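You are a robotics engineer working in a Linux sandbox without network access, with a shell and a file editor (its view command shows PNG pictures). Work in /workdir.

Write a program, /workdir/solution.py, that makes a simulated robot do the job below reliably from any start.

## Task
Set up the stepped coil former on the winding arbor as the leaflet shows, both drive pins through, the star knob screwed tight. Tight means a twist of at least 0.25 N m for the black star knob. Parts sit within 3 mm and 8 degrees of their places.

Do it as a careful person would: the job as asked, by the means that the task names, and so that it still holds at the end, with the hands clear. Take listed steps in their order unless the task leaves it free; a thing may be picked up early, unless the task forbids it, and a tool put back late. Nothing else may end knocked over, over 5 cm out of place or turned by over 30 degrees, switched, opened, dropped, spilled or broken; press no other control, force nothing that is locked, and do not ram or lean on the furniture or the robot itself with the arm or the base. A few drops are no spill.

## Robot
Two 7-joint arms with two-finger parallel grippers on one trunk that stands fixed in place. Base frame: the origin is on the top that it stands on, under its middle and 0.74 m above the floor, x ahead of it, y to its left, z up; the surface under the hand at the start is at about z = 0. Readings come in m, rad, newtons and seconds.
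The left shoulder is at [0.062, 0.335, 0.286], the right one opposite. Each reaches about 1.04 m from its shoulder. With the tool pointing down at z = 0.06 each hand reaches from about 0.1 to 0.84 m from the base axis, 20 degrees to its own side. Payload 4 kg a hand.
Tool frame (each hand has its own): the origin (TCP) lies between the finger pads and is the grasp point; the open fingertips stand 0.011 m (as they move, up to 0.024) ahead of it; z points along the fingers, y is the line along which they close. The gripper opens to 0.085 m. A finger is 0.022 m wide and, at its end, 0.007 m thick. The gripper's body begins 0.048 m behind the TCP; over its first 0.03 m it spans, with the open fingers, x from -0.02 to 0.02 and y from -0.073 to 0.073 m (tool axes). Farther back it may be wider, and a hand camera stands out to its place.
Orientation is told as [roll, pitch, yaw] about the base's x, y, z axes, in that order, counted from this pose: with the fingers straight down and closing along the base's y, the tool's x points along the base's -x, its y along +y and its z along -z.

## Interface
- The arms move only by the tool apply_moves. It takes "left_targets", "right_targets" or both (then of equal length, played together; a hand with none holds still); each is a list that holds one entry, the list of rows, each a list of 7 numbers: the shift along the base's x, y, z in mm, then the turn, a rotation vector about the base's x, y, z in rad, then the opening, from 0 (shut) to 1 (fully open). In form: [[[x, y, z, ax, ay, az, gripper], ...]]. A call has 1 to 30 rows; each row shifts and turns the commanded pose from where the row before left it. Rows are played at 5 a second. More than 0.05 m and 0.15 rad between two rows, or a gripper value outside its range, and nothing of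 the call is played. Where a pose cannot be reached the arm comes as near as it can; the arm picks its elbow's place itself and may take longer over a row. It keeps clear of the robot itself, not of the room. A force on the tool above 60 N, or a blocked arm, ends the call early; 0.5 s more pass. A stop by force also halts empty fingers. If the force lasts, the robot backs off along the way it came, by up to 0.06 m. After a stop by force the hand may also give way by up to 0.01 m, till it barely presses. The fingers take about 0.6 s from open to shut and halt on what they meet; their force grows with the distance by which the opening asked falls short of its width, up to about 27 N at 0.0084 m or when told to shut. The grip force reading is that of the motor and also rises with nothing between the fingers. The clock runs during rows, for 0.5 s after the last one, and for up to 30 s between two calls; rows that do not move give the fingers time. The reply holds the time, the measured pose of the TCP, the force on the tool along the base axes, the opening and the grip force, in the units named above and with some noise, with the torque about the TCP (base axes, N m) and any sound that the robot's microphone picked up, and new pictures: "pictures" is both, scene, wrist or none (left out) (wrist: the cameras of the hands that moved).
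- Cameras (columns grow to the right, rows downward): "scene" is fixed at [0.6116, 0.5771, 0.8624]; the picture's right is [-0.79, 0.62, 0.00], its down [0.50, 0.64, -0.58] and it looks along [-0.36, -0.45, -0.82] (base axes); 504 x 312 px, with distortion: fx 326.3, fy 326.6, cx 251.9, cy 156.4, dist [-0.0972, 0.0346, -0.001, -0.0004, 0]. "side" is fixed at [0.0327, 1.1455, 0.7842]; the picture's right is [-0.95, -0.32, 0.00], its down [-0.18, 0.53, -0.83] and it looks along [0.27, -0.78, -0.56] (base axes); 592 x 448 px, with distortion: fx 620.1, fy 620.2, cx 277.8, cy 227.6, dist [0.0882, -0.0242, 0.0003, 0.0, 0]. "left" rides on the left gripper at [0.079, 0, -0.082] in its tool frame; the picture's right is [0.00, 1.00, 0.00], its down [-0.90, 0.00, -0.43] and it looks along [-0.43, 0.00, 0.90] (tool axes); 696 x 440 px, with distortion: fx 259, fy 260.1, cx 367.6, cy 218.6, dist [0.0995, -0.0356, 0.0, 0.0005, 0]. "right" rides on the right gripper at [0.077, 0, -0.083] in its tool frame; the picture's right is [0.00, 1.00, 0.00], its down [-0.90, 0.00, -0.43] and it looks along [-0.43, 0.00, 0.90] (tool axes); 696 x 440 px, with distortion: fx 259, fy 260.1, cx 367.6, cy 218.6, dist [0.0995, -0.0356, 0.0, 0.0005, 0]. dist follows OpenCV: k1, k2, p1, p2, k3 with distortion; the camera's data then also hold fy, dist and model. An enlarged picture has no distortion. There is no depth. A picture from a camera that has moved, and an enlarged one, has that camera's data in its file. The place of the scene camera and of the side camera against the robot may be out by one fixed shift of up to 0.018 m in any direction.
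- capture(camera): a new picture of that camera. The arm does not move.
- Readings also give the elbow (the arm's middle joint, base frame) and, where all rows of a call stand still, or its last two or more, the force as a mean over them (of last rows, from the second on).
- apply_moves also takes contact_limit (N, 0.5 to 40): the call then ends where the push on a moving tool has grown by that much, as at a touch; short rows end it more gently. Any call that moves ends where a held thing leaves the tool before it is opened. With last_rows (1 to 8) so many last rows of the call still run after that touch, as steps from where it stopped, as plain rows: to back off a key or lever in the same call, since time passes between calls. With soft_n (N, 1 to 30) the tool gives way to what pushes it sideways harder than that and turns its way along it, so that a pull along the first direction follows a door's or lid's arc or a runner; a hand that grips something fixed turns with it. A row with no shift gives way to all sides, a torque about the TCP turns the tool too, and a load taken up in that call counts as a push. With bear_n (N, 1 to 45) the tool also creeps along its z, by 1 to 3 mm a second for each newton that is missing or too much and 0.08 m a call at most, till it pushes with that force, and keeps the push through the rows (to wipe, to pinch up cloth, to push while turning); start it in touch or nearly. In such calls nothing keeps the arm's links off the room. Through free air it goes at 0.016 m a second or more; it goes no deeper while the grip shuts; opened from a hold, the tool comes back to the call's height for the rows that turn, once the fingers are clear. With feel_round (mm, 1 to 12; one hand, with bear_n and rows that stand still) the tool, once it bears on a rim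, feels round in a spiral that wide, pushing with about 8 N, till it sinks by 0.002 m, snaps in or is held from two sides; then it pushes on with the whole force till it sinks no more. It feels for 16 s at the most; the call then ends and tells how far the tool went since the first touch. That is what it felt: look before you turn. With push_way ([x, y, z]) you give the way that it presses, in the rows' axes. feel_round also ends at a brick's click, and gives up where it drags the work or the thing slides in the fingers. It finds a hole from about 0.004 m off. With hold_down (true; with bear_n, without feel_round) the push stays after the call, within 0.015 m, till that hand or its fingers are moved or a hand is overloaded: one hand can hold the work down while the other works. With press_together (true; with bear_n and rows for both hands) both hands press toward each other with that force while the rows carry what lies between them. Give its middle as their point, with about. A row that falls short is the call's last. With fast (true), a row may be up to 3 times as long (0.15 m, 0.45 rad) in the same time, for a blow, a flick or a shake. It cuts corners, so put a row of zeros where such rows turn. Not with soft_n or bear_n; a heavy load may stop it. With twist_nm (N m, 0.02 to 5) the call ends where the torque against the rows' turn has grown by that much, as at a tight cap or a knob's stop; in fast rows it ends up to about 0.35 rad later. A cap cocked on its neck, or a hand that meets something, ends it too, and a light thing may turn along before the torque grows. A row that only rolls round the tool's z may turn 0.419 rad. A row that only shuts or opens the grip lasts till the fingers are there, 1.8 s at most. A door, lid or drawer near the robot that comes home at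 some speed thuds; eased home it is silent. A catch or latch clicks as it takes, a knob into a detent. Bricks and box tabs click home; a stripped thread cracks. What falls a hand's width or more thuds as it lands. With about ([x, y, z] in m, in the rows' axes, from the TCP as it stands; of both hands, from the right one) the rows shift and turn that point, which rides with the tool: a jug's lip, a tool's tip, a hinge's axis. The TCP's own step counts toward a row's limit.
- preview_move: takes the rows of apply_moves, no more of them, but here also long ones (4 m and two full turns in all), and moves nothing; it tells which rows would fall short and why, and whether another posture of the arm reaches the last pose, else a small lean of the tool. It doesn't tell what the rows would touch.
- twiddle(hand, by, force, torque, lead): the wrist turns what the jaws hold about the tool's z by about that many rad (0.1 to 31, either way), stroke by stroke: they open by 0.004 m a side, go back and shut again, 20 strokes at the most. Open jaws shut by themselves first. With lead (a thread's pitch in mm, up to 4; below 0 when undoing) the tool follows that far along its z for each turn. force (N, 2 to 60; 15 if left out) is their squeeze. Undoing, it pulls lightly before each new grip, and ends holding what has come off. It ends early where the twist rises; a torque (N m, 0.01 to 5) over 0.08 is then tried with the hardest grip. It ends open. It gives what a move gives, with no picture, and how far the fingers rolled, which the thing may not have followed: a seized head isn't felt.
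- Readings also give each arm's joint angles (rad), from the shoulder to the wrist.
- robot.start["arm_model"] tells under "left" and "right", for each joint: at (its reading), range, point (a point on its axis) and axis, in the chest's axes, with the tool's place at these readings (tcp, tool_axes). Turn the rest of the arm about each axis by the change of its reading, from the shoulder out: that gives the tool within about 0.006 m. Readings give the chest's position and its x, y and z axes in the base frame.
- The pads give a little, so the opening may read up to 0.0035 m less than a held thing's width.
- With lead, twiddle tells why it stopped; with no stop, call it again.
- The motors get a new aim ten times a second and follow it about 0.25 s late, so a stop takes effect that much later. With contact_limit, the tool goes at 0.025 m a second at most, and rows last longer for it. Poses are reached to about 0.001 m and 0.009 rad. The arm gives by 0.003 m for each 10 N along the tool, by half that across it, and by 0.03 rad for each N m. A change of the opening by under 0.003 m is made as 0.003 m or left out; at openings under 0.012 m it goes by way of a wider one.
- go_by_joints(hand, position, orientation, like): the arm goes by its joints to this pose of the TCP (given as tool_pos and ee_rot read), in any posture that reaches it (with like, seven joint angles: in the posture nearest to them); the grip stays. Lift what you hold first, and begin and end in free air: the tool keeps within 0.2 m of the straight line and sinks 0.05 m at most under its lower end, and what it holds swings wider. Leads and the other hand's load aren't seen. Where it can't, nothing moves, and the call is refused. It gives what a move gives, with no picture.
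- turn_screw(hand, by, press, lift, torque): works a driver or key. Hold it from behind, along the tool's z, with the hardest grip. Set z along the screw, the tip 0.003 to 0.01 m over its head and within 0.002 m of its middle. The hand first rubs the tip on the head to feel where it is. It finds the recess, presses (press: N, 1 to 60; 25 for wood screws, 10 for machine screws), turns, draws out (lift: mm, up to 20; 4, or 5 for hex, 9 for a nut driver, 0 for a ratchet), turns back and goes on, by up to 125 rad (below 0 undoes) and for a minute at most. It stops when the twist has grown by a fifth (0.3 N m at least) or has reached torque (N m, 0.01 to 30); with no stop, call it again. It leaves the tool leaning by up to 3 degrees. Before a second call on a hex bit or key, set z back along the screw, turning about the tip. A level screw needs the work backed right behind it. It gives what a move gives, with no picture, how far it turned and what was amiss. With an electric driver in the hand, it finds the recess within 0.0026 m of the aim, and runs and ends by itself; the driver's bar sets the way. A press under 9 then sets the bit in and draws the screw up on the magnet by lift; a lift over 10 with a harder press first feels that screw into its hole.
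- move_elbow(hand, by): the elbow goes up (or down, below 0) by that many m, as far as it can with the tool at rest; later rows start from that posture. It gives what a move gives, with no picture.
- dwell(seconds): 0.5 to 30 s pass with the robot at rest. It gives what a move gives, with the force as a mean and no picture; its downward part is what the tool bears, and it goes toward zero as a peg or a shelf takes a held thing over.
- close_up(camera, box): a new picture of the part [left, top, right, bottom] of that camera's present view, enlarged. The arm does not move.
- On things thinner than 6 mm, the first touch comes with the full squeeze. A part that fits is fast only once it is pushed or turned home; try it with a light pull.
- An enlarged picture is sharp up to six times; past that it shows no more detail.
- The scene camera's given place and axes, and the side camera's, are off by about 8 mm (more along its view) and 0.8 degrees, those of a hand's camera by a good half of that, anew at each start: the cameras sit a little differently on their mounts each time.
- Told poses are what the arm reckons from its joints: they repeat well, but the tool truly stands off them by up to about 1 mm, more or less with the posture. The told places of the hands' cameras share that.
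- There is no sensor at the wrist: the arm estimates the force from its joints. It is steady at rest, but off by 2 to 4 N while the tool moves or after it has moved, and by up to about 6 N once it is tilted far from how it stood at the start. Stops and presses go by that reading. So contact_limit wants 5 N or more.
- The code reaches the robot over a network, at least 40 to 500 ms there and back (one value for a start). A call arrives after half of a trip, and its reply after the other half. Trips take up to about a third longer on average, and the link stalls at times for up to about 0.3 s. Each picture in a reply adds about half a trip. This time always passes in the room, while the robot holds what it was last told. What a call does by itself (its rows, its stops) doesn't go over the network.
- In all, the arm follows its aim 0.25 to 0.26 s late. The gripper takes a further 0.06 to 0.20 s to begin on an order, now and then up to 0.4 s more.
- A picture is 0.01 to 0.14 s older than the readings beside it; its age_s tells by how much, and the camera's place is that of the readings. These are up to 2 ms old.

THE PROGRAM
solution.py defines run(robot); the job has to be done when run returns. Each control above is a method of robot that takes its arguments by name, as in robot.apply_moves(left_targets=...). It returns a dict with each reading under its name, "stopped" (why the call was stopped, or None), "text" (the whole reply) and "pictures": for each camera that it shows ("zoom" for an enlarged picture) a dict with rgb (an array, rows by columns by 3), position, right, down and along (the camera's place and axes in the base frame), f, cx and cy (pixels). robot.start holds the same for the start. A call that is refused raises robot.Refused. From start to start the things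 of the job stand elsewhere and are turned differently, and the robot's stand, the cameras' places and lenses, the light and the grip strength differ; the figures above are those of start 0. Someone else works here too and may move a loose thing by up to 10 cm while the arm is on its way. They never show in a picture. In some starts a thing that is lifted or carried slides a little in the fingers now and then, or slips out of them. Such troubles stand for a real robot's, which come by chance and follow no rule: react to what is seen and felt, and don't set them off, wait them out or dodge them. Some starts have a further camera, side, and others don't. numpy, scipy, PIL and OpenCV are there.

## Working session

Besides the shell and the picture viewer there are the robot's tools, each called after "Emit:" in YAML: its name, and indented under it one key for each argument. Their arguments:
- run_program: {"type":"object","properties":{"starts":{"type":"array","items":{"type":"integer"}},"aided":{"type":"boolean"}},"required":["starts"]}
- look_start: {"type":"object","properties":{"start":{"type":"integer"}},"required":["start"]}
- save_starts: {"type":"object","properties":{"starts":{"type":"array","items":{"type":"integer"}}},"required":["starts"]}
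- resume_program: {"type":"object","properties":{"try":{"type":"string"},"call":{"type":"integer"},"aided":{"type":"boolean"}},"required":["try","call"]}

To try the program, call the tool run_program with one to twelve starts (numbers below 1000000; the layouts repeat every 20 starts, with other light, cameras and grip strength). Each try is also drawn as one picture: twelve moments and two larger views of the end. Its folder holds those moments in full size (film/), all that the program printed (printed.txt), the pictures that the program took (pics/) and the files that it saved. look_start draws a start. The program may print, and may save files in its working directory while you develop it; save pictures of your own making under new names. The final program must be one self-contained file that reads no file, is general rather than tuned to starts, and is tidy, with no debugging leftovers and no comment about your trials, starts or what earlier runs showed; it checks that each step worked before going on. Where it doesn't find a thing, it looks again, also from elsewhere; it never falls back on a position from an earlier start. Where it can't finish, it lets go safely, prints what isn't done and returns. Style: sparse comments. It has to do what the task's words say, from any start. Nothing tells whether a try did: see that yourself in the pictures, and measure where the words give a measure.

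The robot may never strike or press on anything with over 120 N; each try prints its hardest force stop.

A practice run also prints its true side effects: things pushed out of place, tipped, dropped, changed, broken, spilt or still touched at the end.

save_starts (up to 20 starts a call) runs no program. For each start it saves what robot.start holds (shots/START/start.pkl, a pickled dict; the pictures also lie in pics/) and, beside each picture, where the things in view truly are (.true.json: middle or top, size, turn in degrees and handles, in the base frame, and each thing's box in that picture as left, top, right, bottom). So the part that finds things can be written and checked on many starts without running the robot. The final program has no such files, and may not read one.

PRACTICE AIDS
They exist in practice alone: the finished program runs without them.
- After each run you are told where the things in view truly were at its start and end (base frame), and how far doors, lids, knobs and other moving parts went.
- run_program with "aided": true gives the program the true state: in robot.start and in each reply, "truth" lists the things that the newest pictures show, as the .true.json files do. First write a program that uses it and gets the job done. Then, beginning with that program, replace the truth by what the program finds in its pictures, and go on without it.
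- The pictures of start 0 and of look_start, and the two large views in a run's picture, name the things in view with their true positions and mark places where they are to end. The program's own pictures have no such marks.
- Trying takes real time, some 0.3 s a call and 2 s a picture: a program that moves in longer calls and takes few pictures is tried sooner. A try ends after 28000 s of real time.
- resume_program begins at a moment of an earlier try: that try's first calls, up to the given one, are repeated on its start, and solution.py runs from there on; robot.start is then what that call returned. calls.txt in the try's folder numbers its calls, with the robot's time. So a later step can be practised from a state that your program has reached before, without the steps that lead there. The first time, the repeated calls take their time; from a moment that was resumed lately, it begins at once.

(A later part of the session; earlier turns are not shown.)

```bash
cd /workdir && ls -la && cat src/a_geom.py && cat src/b_vis.py && cat build.sh
```

```text
total 160
drwxr-xr-x  8 agent agent  4096 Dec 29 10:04 .
drwxr-xr-x 22 root  root   4096 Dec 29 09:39 ..
-rwxr-xr-x  1 agent agent    51 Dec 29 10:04 build.sh
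-rw-r--r--  1 agent agent   688 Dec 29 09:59 dm.py
-rw-r--r--  1 agent agent  2403 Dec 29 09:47 explib.py
-rw-r--r--  1 agent agent  4117 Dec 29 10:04 fix.pkl
-rw-r--r--  1 agent agent  1325 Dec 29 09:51 g1.py
-rw-r--r--  1 agent agent  2527 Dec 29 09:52 g2.py
-rw-r--r--  1 agent agent  1991 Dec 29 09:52 g3.py
-rw-r--r--  1 agent agent  1139 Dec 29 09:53 g4.py
-rw-r--r--  1 agent agent  3549 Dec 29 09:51 geo.py
-rw-r--r--  1 agent agent  1838 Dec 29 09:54 kin.py
-rw-r--r--  1 agent agent 19428 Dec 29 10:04 lib.py
-rw-r--r--  1 agent agent   527 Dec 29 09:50 mont.py
drwxr-xr-x  2 agent agent  4096 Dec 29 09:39 pics
drwxr-xr-x 18 agent agent  4096 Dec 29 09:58 runs
drwxr-xr-x 22 agent agent  4096 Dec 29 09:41 shots
-rw-r--r--  1 agent agent  6477 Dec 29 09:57 solution.py
drwxr-xr-x  2 agent agent  4096 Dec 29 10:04 src
drwxr-xr-x  3 agent agent  4096 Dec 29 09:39 start0
-rw-r--r--  1 agent agent  1379 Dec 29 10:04 t1.py
-rw-r--r--  1 agent agent   533 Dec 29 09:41 tbl.py
-rw-r--r--  1 agent agent 27183 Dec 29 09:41 tbl.txt
-rw-r--r--  1 agent agent   302 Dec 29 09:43 tbl2.py
drwxr-xr-x  2 agent agent  4096 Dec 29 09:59 v
-rw-r--r--  1 agent agent   268 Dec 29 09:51 x1.pkl
-rw-r--r--  1 agent agent   340 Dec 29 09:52 x2.pkl
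-rw-r--r--  1 agent agent   260 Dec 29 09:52 x3.pkl
"""Builds the stepped coil former on the winding arbor, working from the two hand cameras."""
import itertools
from functools import lru_cache

import cv2
import numpy as np
from scipy import fft, ndimage
from scipy.optimize import least_squares
from scipy.spatial.transform import Rotation

PI = np.pi
MM = 0.001


# ---------------------------------------------------------------- frames and solids

def frame(position=(0, 0, 0), axes=np.eye(3)):
    T = np.eye(4)
    T[:3, :3] = axes
    T[:3, 3] = position
    return T


def shift(x=0.0, y=0.0, z=0.0):
    return frame((x, y, z))


def turn(axis, angle):
    c, s = np.cos(angle), np.sin(angle)
    i, j = {'x': (1, 2), 'y': (2, 0), 'z': (0, 1)}[axis]
    T = np.eye(4)
    T[i, i], T[i, j], T[j, i], T[j, j] = c, -s, s, c
    return T


def flat(x, y, z=0.0, yaw=0.0):
    return shift(x, y, z) @ turn('z', yaw)


def nudge(six):
    return frame(six[:3], Rotation.from_rotvec(six[3:6]).as_matrix())


def inv(T):
    return frame(-T[:3, :3].T @ T[:3, 3], T[:3, :3].T)


def apply(T, points):
    return np.asarray(points, float) @ T[:3, :3].T + T[:3, 3]


def rotvec(T):
    return Rotation.from_matrix(T[:3, :3]).as_rotvec()


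def yaw_of(T):
    return np.arctan2(T[1, 0], T[0, 0])


def lean_of(T):
    return np.arccos(np.clip(T[2, 2], -1, 1))


def apart(A, B):
    return np.linalg.norm(A[:2, 3] - B[:2, 3])


def wrap(angle, period=2 * PI):
    return (angle + period / 2) % period - period / 2


DOWN = turn('y', PI)


class Solid:
    """A prism with rounded upright corners; its pose is the middle of its foot."""

    def __init__(self, pose, length, width, height, corner=0.0):
        self.pose, self.size, self.corner = pose, (length, width, height), corner
        self.half = np.array(self.size) / 2
        self.local = inv(pose @ shift(z=height / 2))

    def moved(self, T):
        return Solid(T @ self.pose, *self.size, self.corner)

    def _distance(self, p):
        q = np.abs(p) - self.half
        side = q[..., :2] + self.corner
        side = np.linalg.norm(np.maximum(side, 0), axis=-1) + np.minimum(side.max(-1), 0) - self.corner
        q = np.stack([side, q[..., 2]], -1)
        return np.linalg.norm(np.maximum(q, 0), axis=-1) + np.minimum(q.max(-1), 0)

    def distance(self, points):
        return self._distance(apply(self.local, points))

    def hides(self, points, eye, margin):
        p = apply(self.local, points)
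        ray = apply(self.local, eye) - p + 1e-12
        a, b = (-self.half - margin - p) / ray, (self.half + margin - p) / ray
        near, far = np.maximum(np.minimum(a, b).max(1), 0), np.minimum(np.maximum(a, b).min(1), 1)
        hit = far > near
        t = near[hit, None] + (far - near)[hit, None] * np.linspace(0.05, 0.95, 7)
        hit[hit] = (self._distance(p[hit, None] + t[..., None] * ray[hit, None]) < margin).any(1)
        return hit

    def skin(self, step):
        counts = [max(2, int(np.ceil(s / step)) + 1) for s in self.size]
        grid = np.stack(np.meshgrid(*[np.linspace(-1, 1, n) for n in counts]), -1).reshape(-1, 3)
        p = grid[np.abs(grid).max(1) > 0.999] * self.half
        core = np.clip(p[:, :2], self.corner - self.half[:2], self.half[:2] - self.corner)
        out = p[:, :2] - core
        p[:, :2] = core + out * np.minimum(1, self.corner / (np.linalg.norm(out, axis=1, keepdims=True) + 1e-9))
        return apply(inv(self.local), p)


def rod(x, y, low, high, radius):
    return Solid(shift(x, y, low), 2 * radius, 2 * radius, high - low, radius)


def bar(a, b, width, thickness):
    """A solid from point a to point b, with its width along x as far as that can be."""
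    a, b = np.array(a, float), np.array(b, float)
    length = np.linalg.norm(b - a)
    z = (b - a) / length
    y = np.cross(z, (1, 1e-6, 0))
    y /= np.linalg.norm(y)
    return Solid(frame(a, np.column_stack([np.cross(y, z), y, z])), width, thickness, length)


def clearance(points, solids):
    return min((s.distance(points).min() for s in solids), default=1.0)


# ---------------------------------------------------------------- the things of the job
# An edge is an array of rows: a point, then the edge's direction there.

def loop(xy, z):
    along = np.roll(xy, -1, 0) - np.roll(xy, 1, 0)
    along /= np.linalg.norm(along, axis=1, keepdims=True)
    return np.column_stack([xy, np.full(len(xy), z), along, np.zeros(len(xy))])


def ring(radius, z, count, x=0.0):
    a = np.arange(count) * 2 * PI / count
    return loop(np.column_stack([x + radius * np.cos(a), radius * np.sin(a)]), z)


def segment(a, b, count):
    a, b = np.array(a, float), np.array(b, float)
    points = a + np.outer((np.arange(count) + 0.5) / count, b - a)
    return np.column_stack([points, np.tile((b - a) / np.linalg.norm(b - a), (count, 1))])


def moved_edges(T, edges):
    return np.column_stack([apply(T, edges[:, :3]), edges[:, 3:] @ T[:3, :3].T])


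def square(side, z, count):
    one = segment((side / 2, -0.36 * side, z), (side / 2, 0.36 * side, z), count)
    return np.vstack([moved_edges(turn('z', k * PI / 2), one) for k in range(4)])


def rounded(length, width, corner, z):
    x, y = length / 2 - corner, width / 2 - corner
    a = (np.arange(9) + 0.5) * PI / 18
    quarter = [np.column_stack([x + corner * np.cos(a), y + corner * np.sin(a), np.full(9, z),
                                -np.sin(a), np.cos(a), np.zeros(9)]),
               segment((x, width / 2, z), (4 * MM, width / 2, z), 7)]
    if y > 2 * MM:
        quarter.append(segment((length / 2, 0, z), (length / 2, y, z), 3))
    return np.vstack([np.vstack(quarter) * (i, j, 1, i, j, 1) for i in (1, -1) for j in (1, -1)])


FLANGE, SHANK_TOP, TIP, STACK_TOP, PIN_OFFSET = 0.022, 0.080, 0.115, 0.084, 0.021


class Kind:
    """A sort of thing: the rims seen from above, its solids, and the turn after which it looks the same."""

    def __init__(self, name, family, size, period, outline, holes, solids, more=np.zeros((0, 6))):
        self.name, self.family, self.period, self.solids = name, family, period, solids
        self.length, self.width, self.height = size
        self.outline, self.holes = outline, holes
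        self.edges = np.vstack([outline, holes, more])

    def at(self, pose):
        return [s.moved(pose) for s in self.solids]


def slab(name, length, width, height, corner):
    holes = np.vstack([square(0.0125, height, 6), ring(0.00355, height, 16, PIN_OFFSET),
                       ring(0.00355, height, 16, -PIN_OFFSET)])
    return Kind(name, name.split()[-1], (length, width, height), PI, rounded(length, width, corner, height),
                holes, [Solid(np.eye(4), length, width, height, corner)])


def star(z):
    a = np.arange(72) * PI / 36
    radius = 0.0192 + 0.0028 * np.cos(6 * a)
    return loop(np.column_stack([radius * np.cos(a), radius * np.sin(a)]), z)


LARGE_PLATE = slab('large cheek plate', 0.116, 0.056, 0.005, 0.020)
MEDIUM_PLATE = slab('medium cheek plate', 0.100, 0.050, 0.005, 0.017)
SMALL_PLATE = slab('small cheek plate', 0.084, 0.044, 0.005, 0.014)
LARGE_BLOCK = slab('large former block', 0.100, 0.042, 0.014, 0.0205)
MEDIUM_BLOCK = slab('medium former block', 0.084, 0.036, 0.014, 0.0175)
SMALL_BLOCK = slab('small former block', 0.068, 0.030, 0.014, 0.0145)
COLLAR = Kind('brass collar', 'collar', (0.024, 0.024, 0.016), 0, ring(0.012, 0.016, 48), ring(0.0055, 0.015, 24),
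              [rod(0, 0, 0, 0.016, 0.012)])
KNOB = Kind('star knob', 'knob', (0.044, 0.039, 0.024), PI / 3, star(0.024), ring(0.005, 0.024, 24),
            [rod(0, 0, 0, 0.024, 0.011), rod(0, 0, 0.011, 0.024, 0.022)])
PIN = Kind('drive pin', 'pin', (0.014, 0.014, 0.084), 0, ring(0.007, 0.084, 32), np.zeros((0, 6)),
           [rod(0, 0, 0, 0.071, 0.003), rod(0, 0, 0.071, 0.084, 0.007)])
ARBOR = Kind('winding arbor', 'arbor', (0.124, 0.124, FLANGE), PI,
             np.vstack([ring(0.062, 0.010, 90), ring(0.044, FLANGE, 60)]),
             np.vstack([ring(0.00355, FLANGE, 16, PIN_OFFSET), ring(0.00355, FLANGE, 16, -PIN_OFFSET)]),
             [rod(0, 0, 0, 0.010, 0.062), rod(0, 0, 0, FLANGE, 0.044),
              Solid(np.eye(4), 0.012, 0.012, SHANK_TOP), rod(0, 0, 0, TIP, 0.005)],
             np.vstack([segment((x, y, 0.030), (x, y, SHANK_TOP), 8) for x in (-0.006, 0.006) for y in (-0.006, 0.006)]))
STACK = [LARGE_PLATE, LARGE_BLOCK, LARGE_PLATE, MEDIUM_BLOCK, MEDIUM_PLATE, SMALL_BLOCK, SMALL_PLATE]


# ---------------------------------------------------------------- the gripper

def tip_reach(opening):
    """How far the fingertips stand ahead of the TCP."""
    return np.sqrt(0.0575 ** 2 - (opening / 2 - 0.0057) ** 2) - 0.0328


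def gripper_solids(opening):
    tip, half = tip_reach(opening), opening / 2
    solids = [Solid(shift(z=-0.100), 0.040, 0.075, 0.042), rod(0, 0, -0.165, -0.092, 0.039),
              Solid(shift(-0.048, 0, -0.130), 0.024, 0.050, 0.048)]
    for s in (1, -1):
        knuckle = (0, s * (half + 0.0255), tip - 0.051)
        solids += [Solid(shift(0, s * (half + 0.004), tip - 0.0375), 0.022, 0.008, 0.0375),
                   bar((0, s * (half + 0.006), tip - 0.008), (0, s * (half + 0.011), tip - 0.042), 0.015, 0.007),
                   bar((0, s * (half + 0.006), tip - 0.040), knuckle, 0.027, 0.012),
                   bar(knuckle, (0, s * (0.056 + 0.07 * opening), -0.064 - 0.28 * opening), 0.027, 0.012),
                   bar((0, s * (half + 0.0075), tip - 0.042), (0, s * 0.0132, -0.0775), 0.039, 0.012)]
    return solids


@lru_cache(None)
def _gripper_points(millimetres):
    upper = [Solid(shift(0.087, 0, -0.115), 0.036, 0.028, 0.040), Solid(shift(0.055, 0, -0.125), 0.040, 0.014, 0.028),
             Solid(shift(0.058, 0, -0.190), 0.046, 0.094, 0.055), rod(0, 0, -0.350, -0.165, 0.046)]
    return np.vstack([s.skin(0.008) for s in gripper_solids(millimetres * MM)] + [s.skin(0.02) for s in upper])


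def gripper_points(opening):
    return _gripper_points(int(round(opening / MM)))


# ---------------------------------------------------------------- seeing

def camera_pose(picture):
    axes = np.column_stack([picture['right'], picture['down'], picture['along']])
    return frame(picture['position'], Rotation.from_matrix(axes).as_matrix())


def pixels(lens, q):
    depth = np.maximum(q[..., 2], 1e-3)
    x, y = q[..., 0] / depth, q[..., 1] / depth
    if 'dist' in lens:
        k1, k2, p1, p2, k3 = lens['dist']
        r2 = np.minimum(x * x + y * y, 2.6)
        k = 1 + r2 * (k1 + r2 * (k2 + r2 * k3))
        x, y = x * k + 2 * p1 * x * y + p2 * (r2 + 2 * x * x), y * k + p1 * (r2 + 2 * y * y) + 2 * p2 * x * y
    return np.stack([lens['cx'] + lens['f'] * x, lens['cy'] + lens.get('fy', lens['f']) * y], -1)


def sample(image, uv, how=cv2.INTER_LINEAR):
    grid = uv.astype(np.float32)
    grid = grid[None] if grid.ndim == 2 else grid
    out = cv2.remap(image, grid[..., 0], grid[..., 1], how, borderMode=cv2.BORDER_REPLICATE)
    return out[0] if uv.ndim == 2 else out


class View:
    """One picture of a hand camera, with the gripper masked out."""

    def __init__(self, picture, fix, tool, opening, grey=None):
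        self.lens, self.told, self.tool = picture, camera_pose(picture), tool
        self.camera = self.told @ fix
        self.rgb = picture['rgb'].astype(np.float32)
        self.smooth = cv2.GaussianBlur(self.rgb, (0, 0), 1.0)
        self.free = np.ones(self.rgb.shape[:2], np.uint8)
        for solid in gripper_solids(opening):
            q = apply(inv(self.camera) @ tool, solid.skin(0.02))
            q = q[q[:, 2] > 0.02]
            if len(q) > 2:
                cv2.fillConvexPoly(self.free, cv2.convexHull(pixels(picture, q).astype(np.int32)), 0)
        self.free = cv2.erode(self.free, np.ones((9, 9), np.uint8), borderValue=0, borderType=cv2.BORDER_CONSTANT)
        self.grey = grey

    def project(self, points, camera=None):
        return pixels(self.lens, apply(inv(self.camera if camera is None else camera), points))

    def shows(self, points, solids=(), margin=-0.3 * MM):
        seen = sample(self.free, self.project(points), cv2.INTER_NEAREST) > 0
        for solid in solids:
            seen &= ~solid.hides(points, self.camera[:3, 3], margin)
        return seen

    def colours(self, points):
        """Rows of: log brightness, red over green, green over blue; all against the bench top."""
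        c = np.log(sample(self.smooth, self.project(points)) + 4) - self.grey
        return np.stack([c.mean(-1), c[..., 0] - c[..., 1], c[..., 1] - c[..., 2]], -1)

    def bench_grey(self):
        points = np.stack(np.meshgrid(np.arange(0.12, 0.45, 0.01), np.arange(-0.5, 0.5, 0.01), [0]), -1).reshape(-1, 3)
        c = np.log(sample(self.smooth, self.project(points[self.shows(points)])) + 4)
        warmth = c[:, 0] - c[:, 2]
        return np.median(c[warmth <= np.percentile(warmth, 50)], 0)

    def edge_field(self, plane, half, step):
        """The picture laid out on a plane, as edge directions (doubled angles) of strength 0 to 1."""
        xs, ys = (np.arange(-int(h / step), int(h / step) + 1) * step for h in half)
        points = apply(plane, np.stack(np.meshgrid(xs, ys, [0]), -1)[:, :, 0])
        uv = self.project(points)
        scale = self.lens['f'] * step / np.linalg.norm(plane[:3, 3] - self.camera[:3, 3])
        source = cv2.GaussianBlur(self.rgb, (0, 0), max(0.5, 0.5 * scale))
        image = cv2.GaussianBlur(np.log(sample(source, uv) + 20), (0, 0), 0.7)
        gx, gy = (cv2.Sobel(image, -1, 1 - k, k) / 8 for k in (0, 1))
        power = (gx * gx + gy * gy).sum(2)
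        field = ((gx + 1j * gy) ** 2).sum(2) / (ndimage.maximum_filter(power, 3) + 0.03 ** 2)
        return (field * sample(self.free, uv, cv2.INTER_NEAREST)).astype(np.complex64), xs, ys

    def search(self, kind, plane, half, step, yaws=None, count=1, floor=0.2):
        """Matches a kind's rims over a patch of the plane of its top; gives (score, pose), best first."""
        reach = kind.length / 2 + 4 * step
        field, xs, ys = self.edge_field(plane, (half[0] + reach, half[1] + reach), step)
        shape = [fft.next_fast_len(n) for n in field.shape]
        spectrum = fft.fft2(field, shape)
        if yaws is None:
            yaws = np.arange(0, kind.period, 4 * step / kind.length) if kind.period else [0.0]
        eye = apply(inv(plane), self.camera[:3, 3])
        rims = np.vstack([kind.outline, kind.holes])
        weights = np.r_[np.ones(len(kind.outline)), np.full(len(kind.holes), 0.6)]
        best, best_yaw = np.full(field.shape, -1.0), np.zeros(field.shape)
        for yaw in yaws:
            e = moved_edges(flat(0, 0, -kind.height, yaw), rims)
            xy = (eye[:2] + (e[:, :2] - eye[:2]) * eye[2] / (eye[2] - e[:, 2:3])) / step
            mark = np.zeros(shape, np.complex64)
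            np.add.at(mark, (np.round(xy[:, 1]).astype(int), np.round(xy[:, 0]).astype(int)),
                      -weights * (e[:, 3] + 1j * e[:, 4]) ** 2 / weights.sum())
            score = fft.ifft2(spectrum * fft.fft2(mark).conj()).real[:len(ys), :len(xs)]
            best_yaw[score > best] = yaw
            best = np.maximum(best, score)
        inside = (np.abs(ys) <= half[1])[:, None] & (np.abs(xs) <= half[0])
        peaks = inside & (best > floor) & (best == ndimage.maximum_filter(best, int(kind.width / 2 / step)))
        found = sorted(zip(best[peaks], *np.nonzero(peaks)), reverse=True)[:count]
        return [(s, plane @ flat(xs[j], ys[i], -kind.height, best_yaw[i, j])) for s, i, j in found]

    def trace(self, edges, reach, solids=()):
        """Finds each visible edge point in the picture, at most reach pixels across from where it should be."""
        index = np.nonzero(self.shows(edges[:, :3], solids))[0] if len(edges) else np.zeros(0, int)
        if not len(index):
            return index, np.zeros((0, 2)), np.zeros((0, 2)), 0
        uv = self.project(edges[index, :3])
        along = self.project(edges[index, :3] + 1e-4 * edges[index, 3:]) - uv
        along /= np.linalg.norm(along, axis=1, keepdims=True) + 1e-12
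        across = along[:, ::-1] * (1, -1)
        steps = np.arange(-reach - 1, reach + 1.01, 0.5)
        line = uv[:, None] + steps[:, None] * across[:, None]
        profile = sum(sample(self.smooth, line + k * along[:, None], cv2.INTER_CUBIC) for k in (-1.5, 0, 1.5)) / 3
        slope = np.linalg.norm(profile[:, 2:] - profile[:, :-2], axis=2)
        a, b, c, steps = slope[:, :-2], slope[:, 1:-1], slope[:, 2:], steps[2:-2]
        merit = np.where((b >= a) & (b >= c), np.sqrt(b), 0) * np.exp(-0.7 * (steps / reach) ** 2)
        pick = np.arange(len(index)), merit.argmax(1)
        a, b, c = a[pick], b[pick], c[pick]
        offset = steps[pick[1]] + 0.25 * np.clip((a - c) / (a - 2 * b + c - 1e-6), -1, 1)
        good = (merit[pick] > 0) & (b > 1.2 + 0.012 * profile.mean((1, 2)))
        return index[good], (uv + offset[:, None] * across)[good], across[good], len(index)

    def fit(self, edges, pose, slack, own=(), others=(), reach=1.6 * MM):
        """Refines a pose so that its edges lie on the picture's. slack: how far each of its six
        coordinates is expected to be out. Gives the pose and the share of the edges that was met."""
        slack = np.array(slack, float) + 1e-7
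        scale = self.lens['f'] / np.linalg.norm(apply(pose, edges[:, :3].mean(0)) - self.camera[:3, 3])
        x, share = np.zeros(6), 0.0
        for width in np.maximum(np.geomspace(reach * scale, 2, 4), 2):
            now = pose @ nudge(x * slack)
            solids = [s.moved(now) for s in own] + list(others)
            index, uv, across, seen = self.trace(moved_edges(now, edges), width, solids)
            if len(index) < 10:
                return pose, 0.0
            for _ in range(4):
                def misses(v):
                    return ((self.project(apply(pose @ nudge(v * slack), edges[index, :3])) - uv) * across).sum(1)
                miss = misses(x)
                J = np.column_stack([(misses(x + 1e-3 * e) - miss) / 1e-3 for e in np.eye(6)])
                weight = 1 / (1 + (miss / (0.25 * width)) ** 2)
                x -= np.linalg.solve(J.T @ (J * weight[:, None]) + np.eye(6), J.T @ (miss * weight) + x)
            share = np.sum(np.abs(misses(x)) < 0.7) / max(seen, 0.3 * len(edges))
        return pose @ nudge(x * slack), share


UPRIGHT = (5 * MM, 5 * MM, 3 * MM, 0, 0, 0.1)


def solve_mount(views, poses):
    """The camera's true seat on the hand, and the arbor's pose, from several views of the arbor."""
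    start = flat(*np.mean([p[:2, 3] for p in poses], 0), 0, yaw_of(poses[0]))
    x = np.zeros(9)
    for width in (3, 3, 2, 2):
        traces = [v.trace(moved_edges(p, ARBOR.edges), width, ARBOR.at(p)) for v, p in zip(views, poses)]

        def misses(x):
            points = apply(start @ flat(x[6], x[7], 0, x[8]), ARBOR.edges[:, :3])
            return np.concatenate([((v.project(points[i], v.told @ nudge(x)) - uv) * across).sum(1)
                                   for v, (i, uv, across, _) in zip(views, traces)] + [x[:3] * 50, x[3:6] * 30])
        if width == 3:
            x = least_squares(misses, x, loss='soft_l1', x_scale=1e-3).x
        result = least_squares(misses, x, loss='cauchy', f_scale=0.6, x_scale=1e-3)
        x = result.x
        poses = [start @ flat(x[6], x[7], 0, x[8])] * len(views)
        for v in views:
            v.camera = v.told @ nudge(x)
    return nudge(x), poses[0], np.sum(np.abs(result.fun) < 1) / max(1, sum(t[3] for t in traces))

#!/bin/sh
cd /workdir; cat src/[a-y]_*.py > lib.py
```

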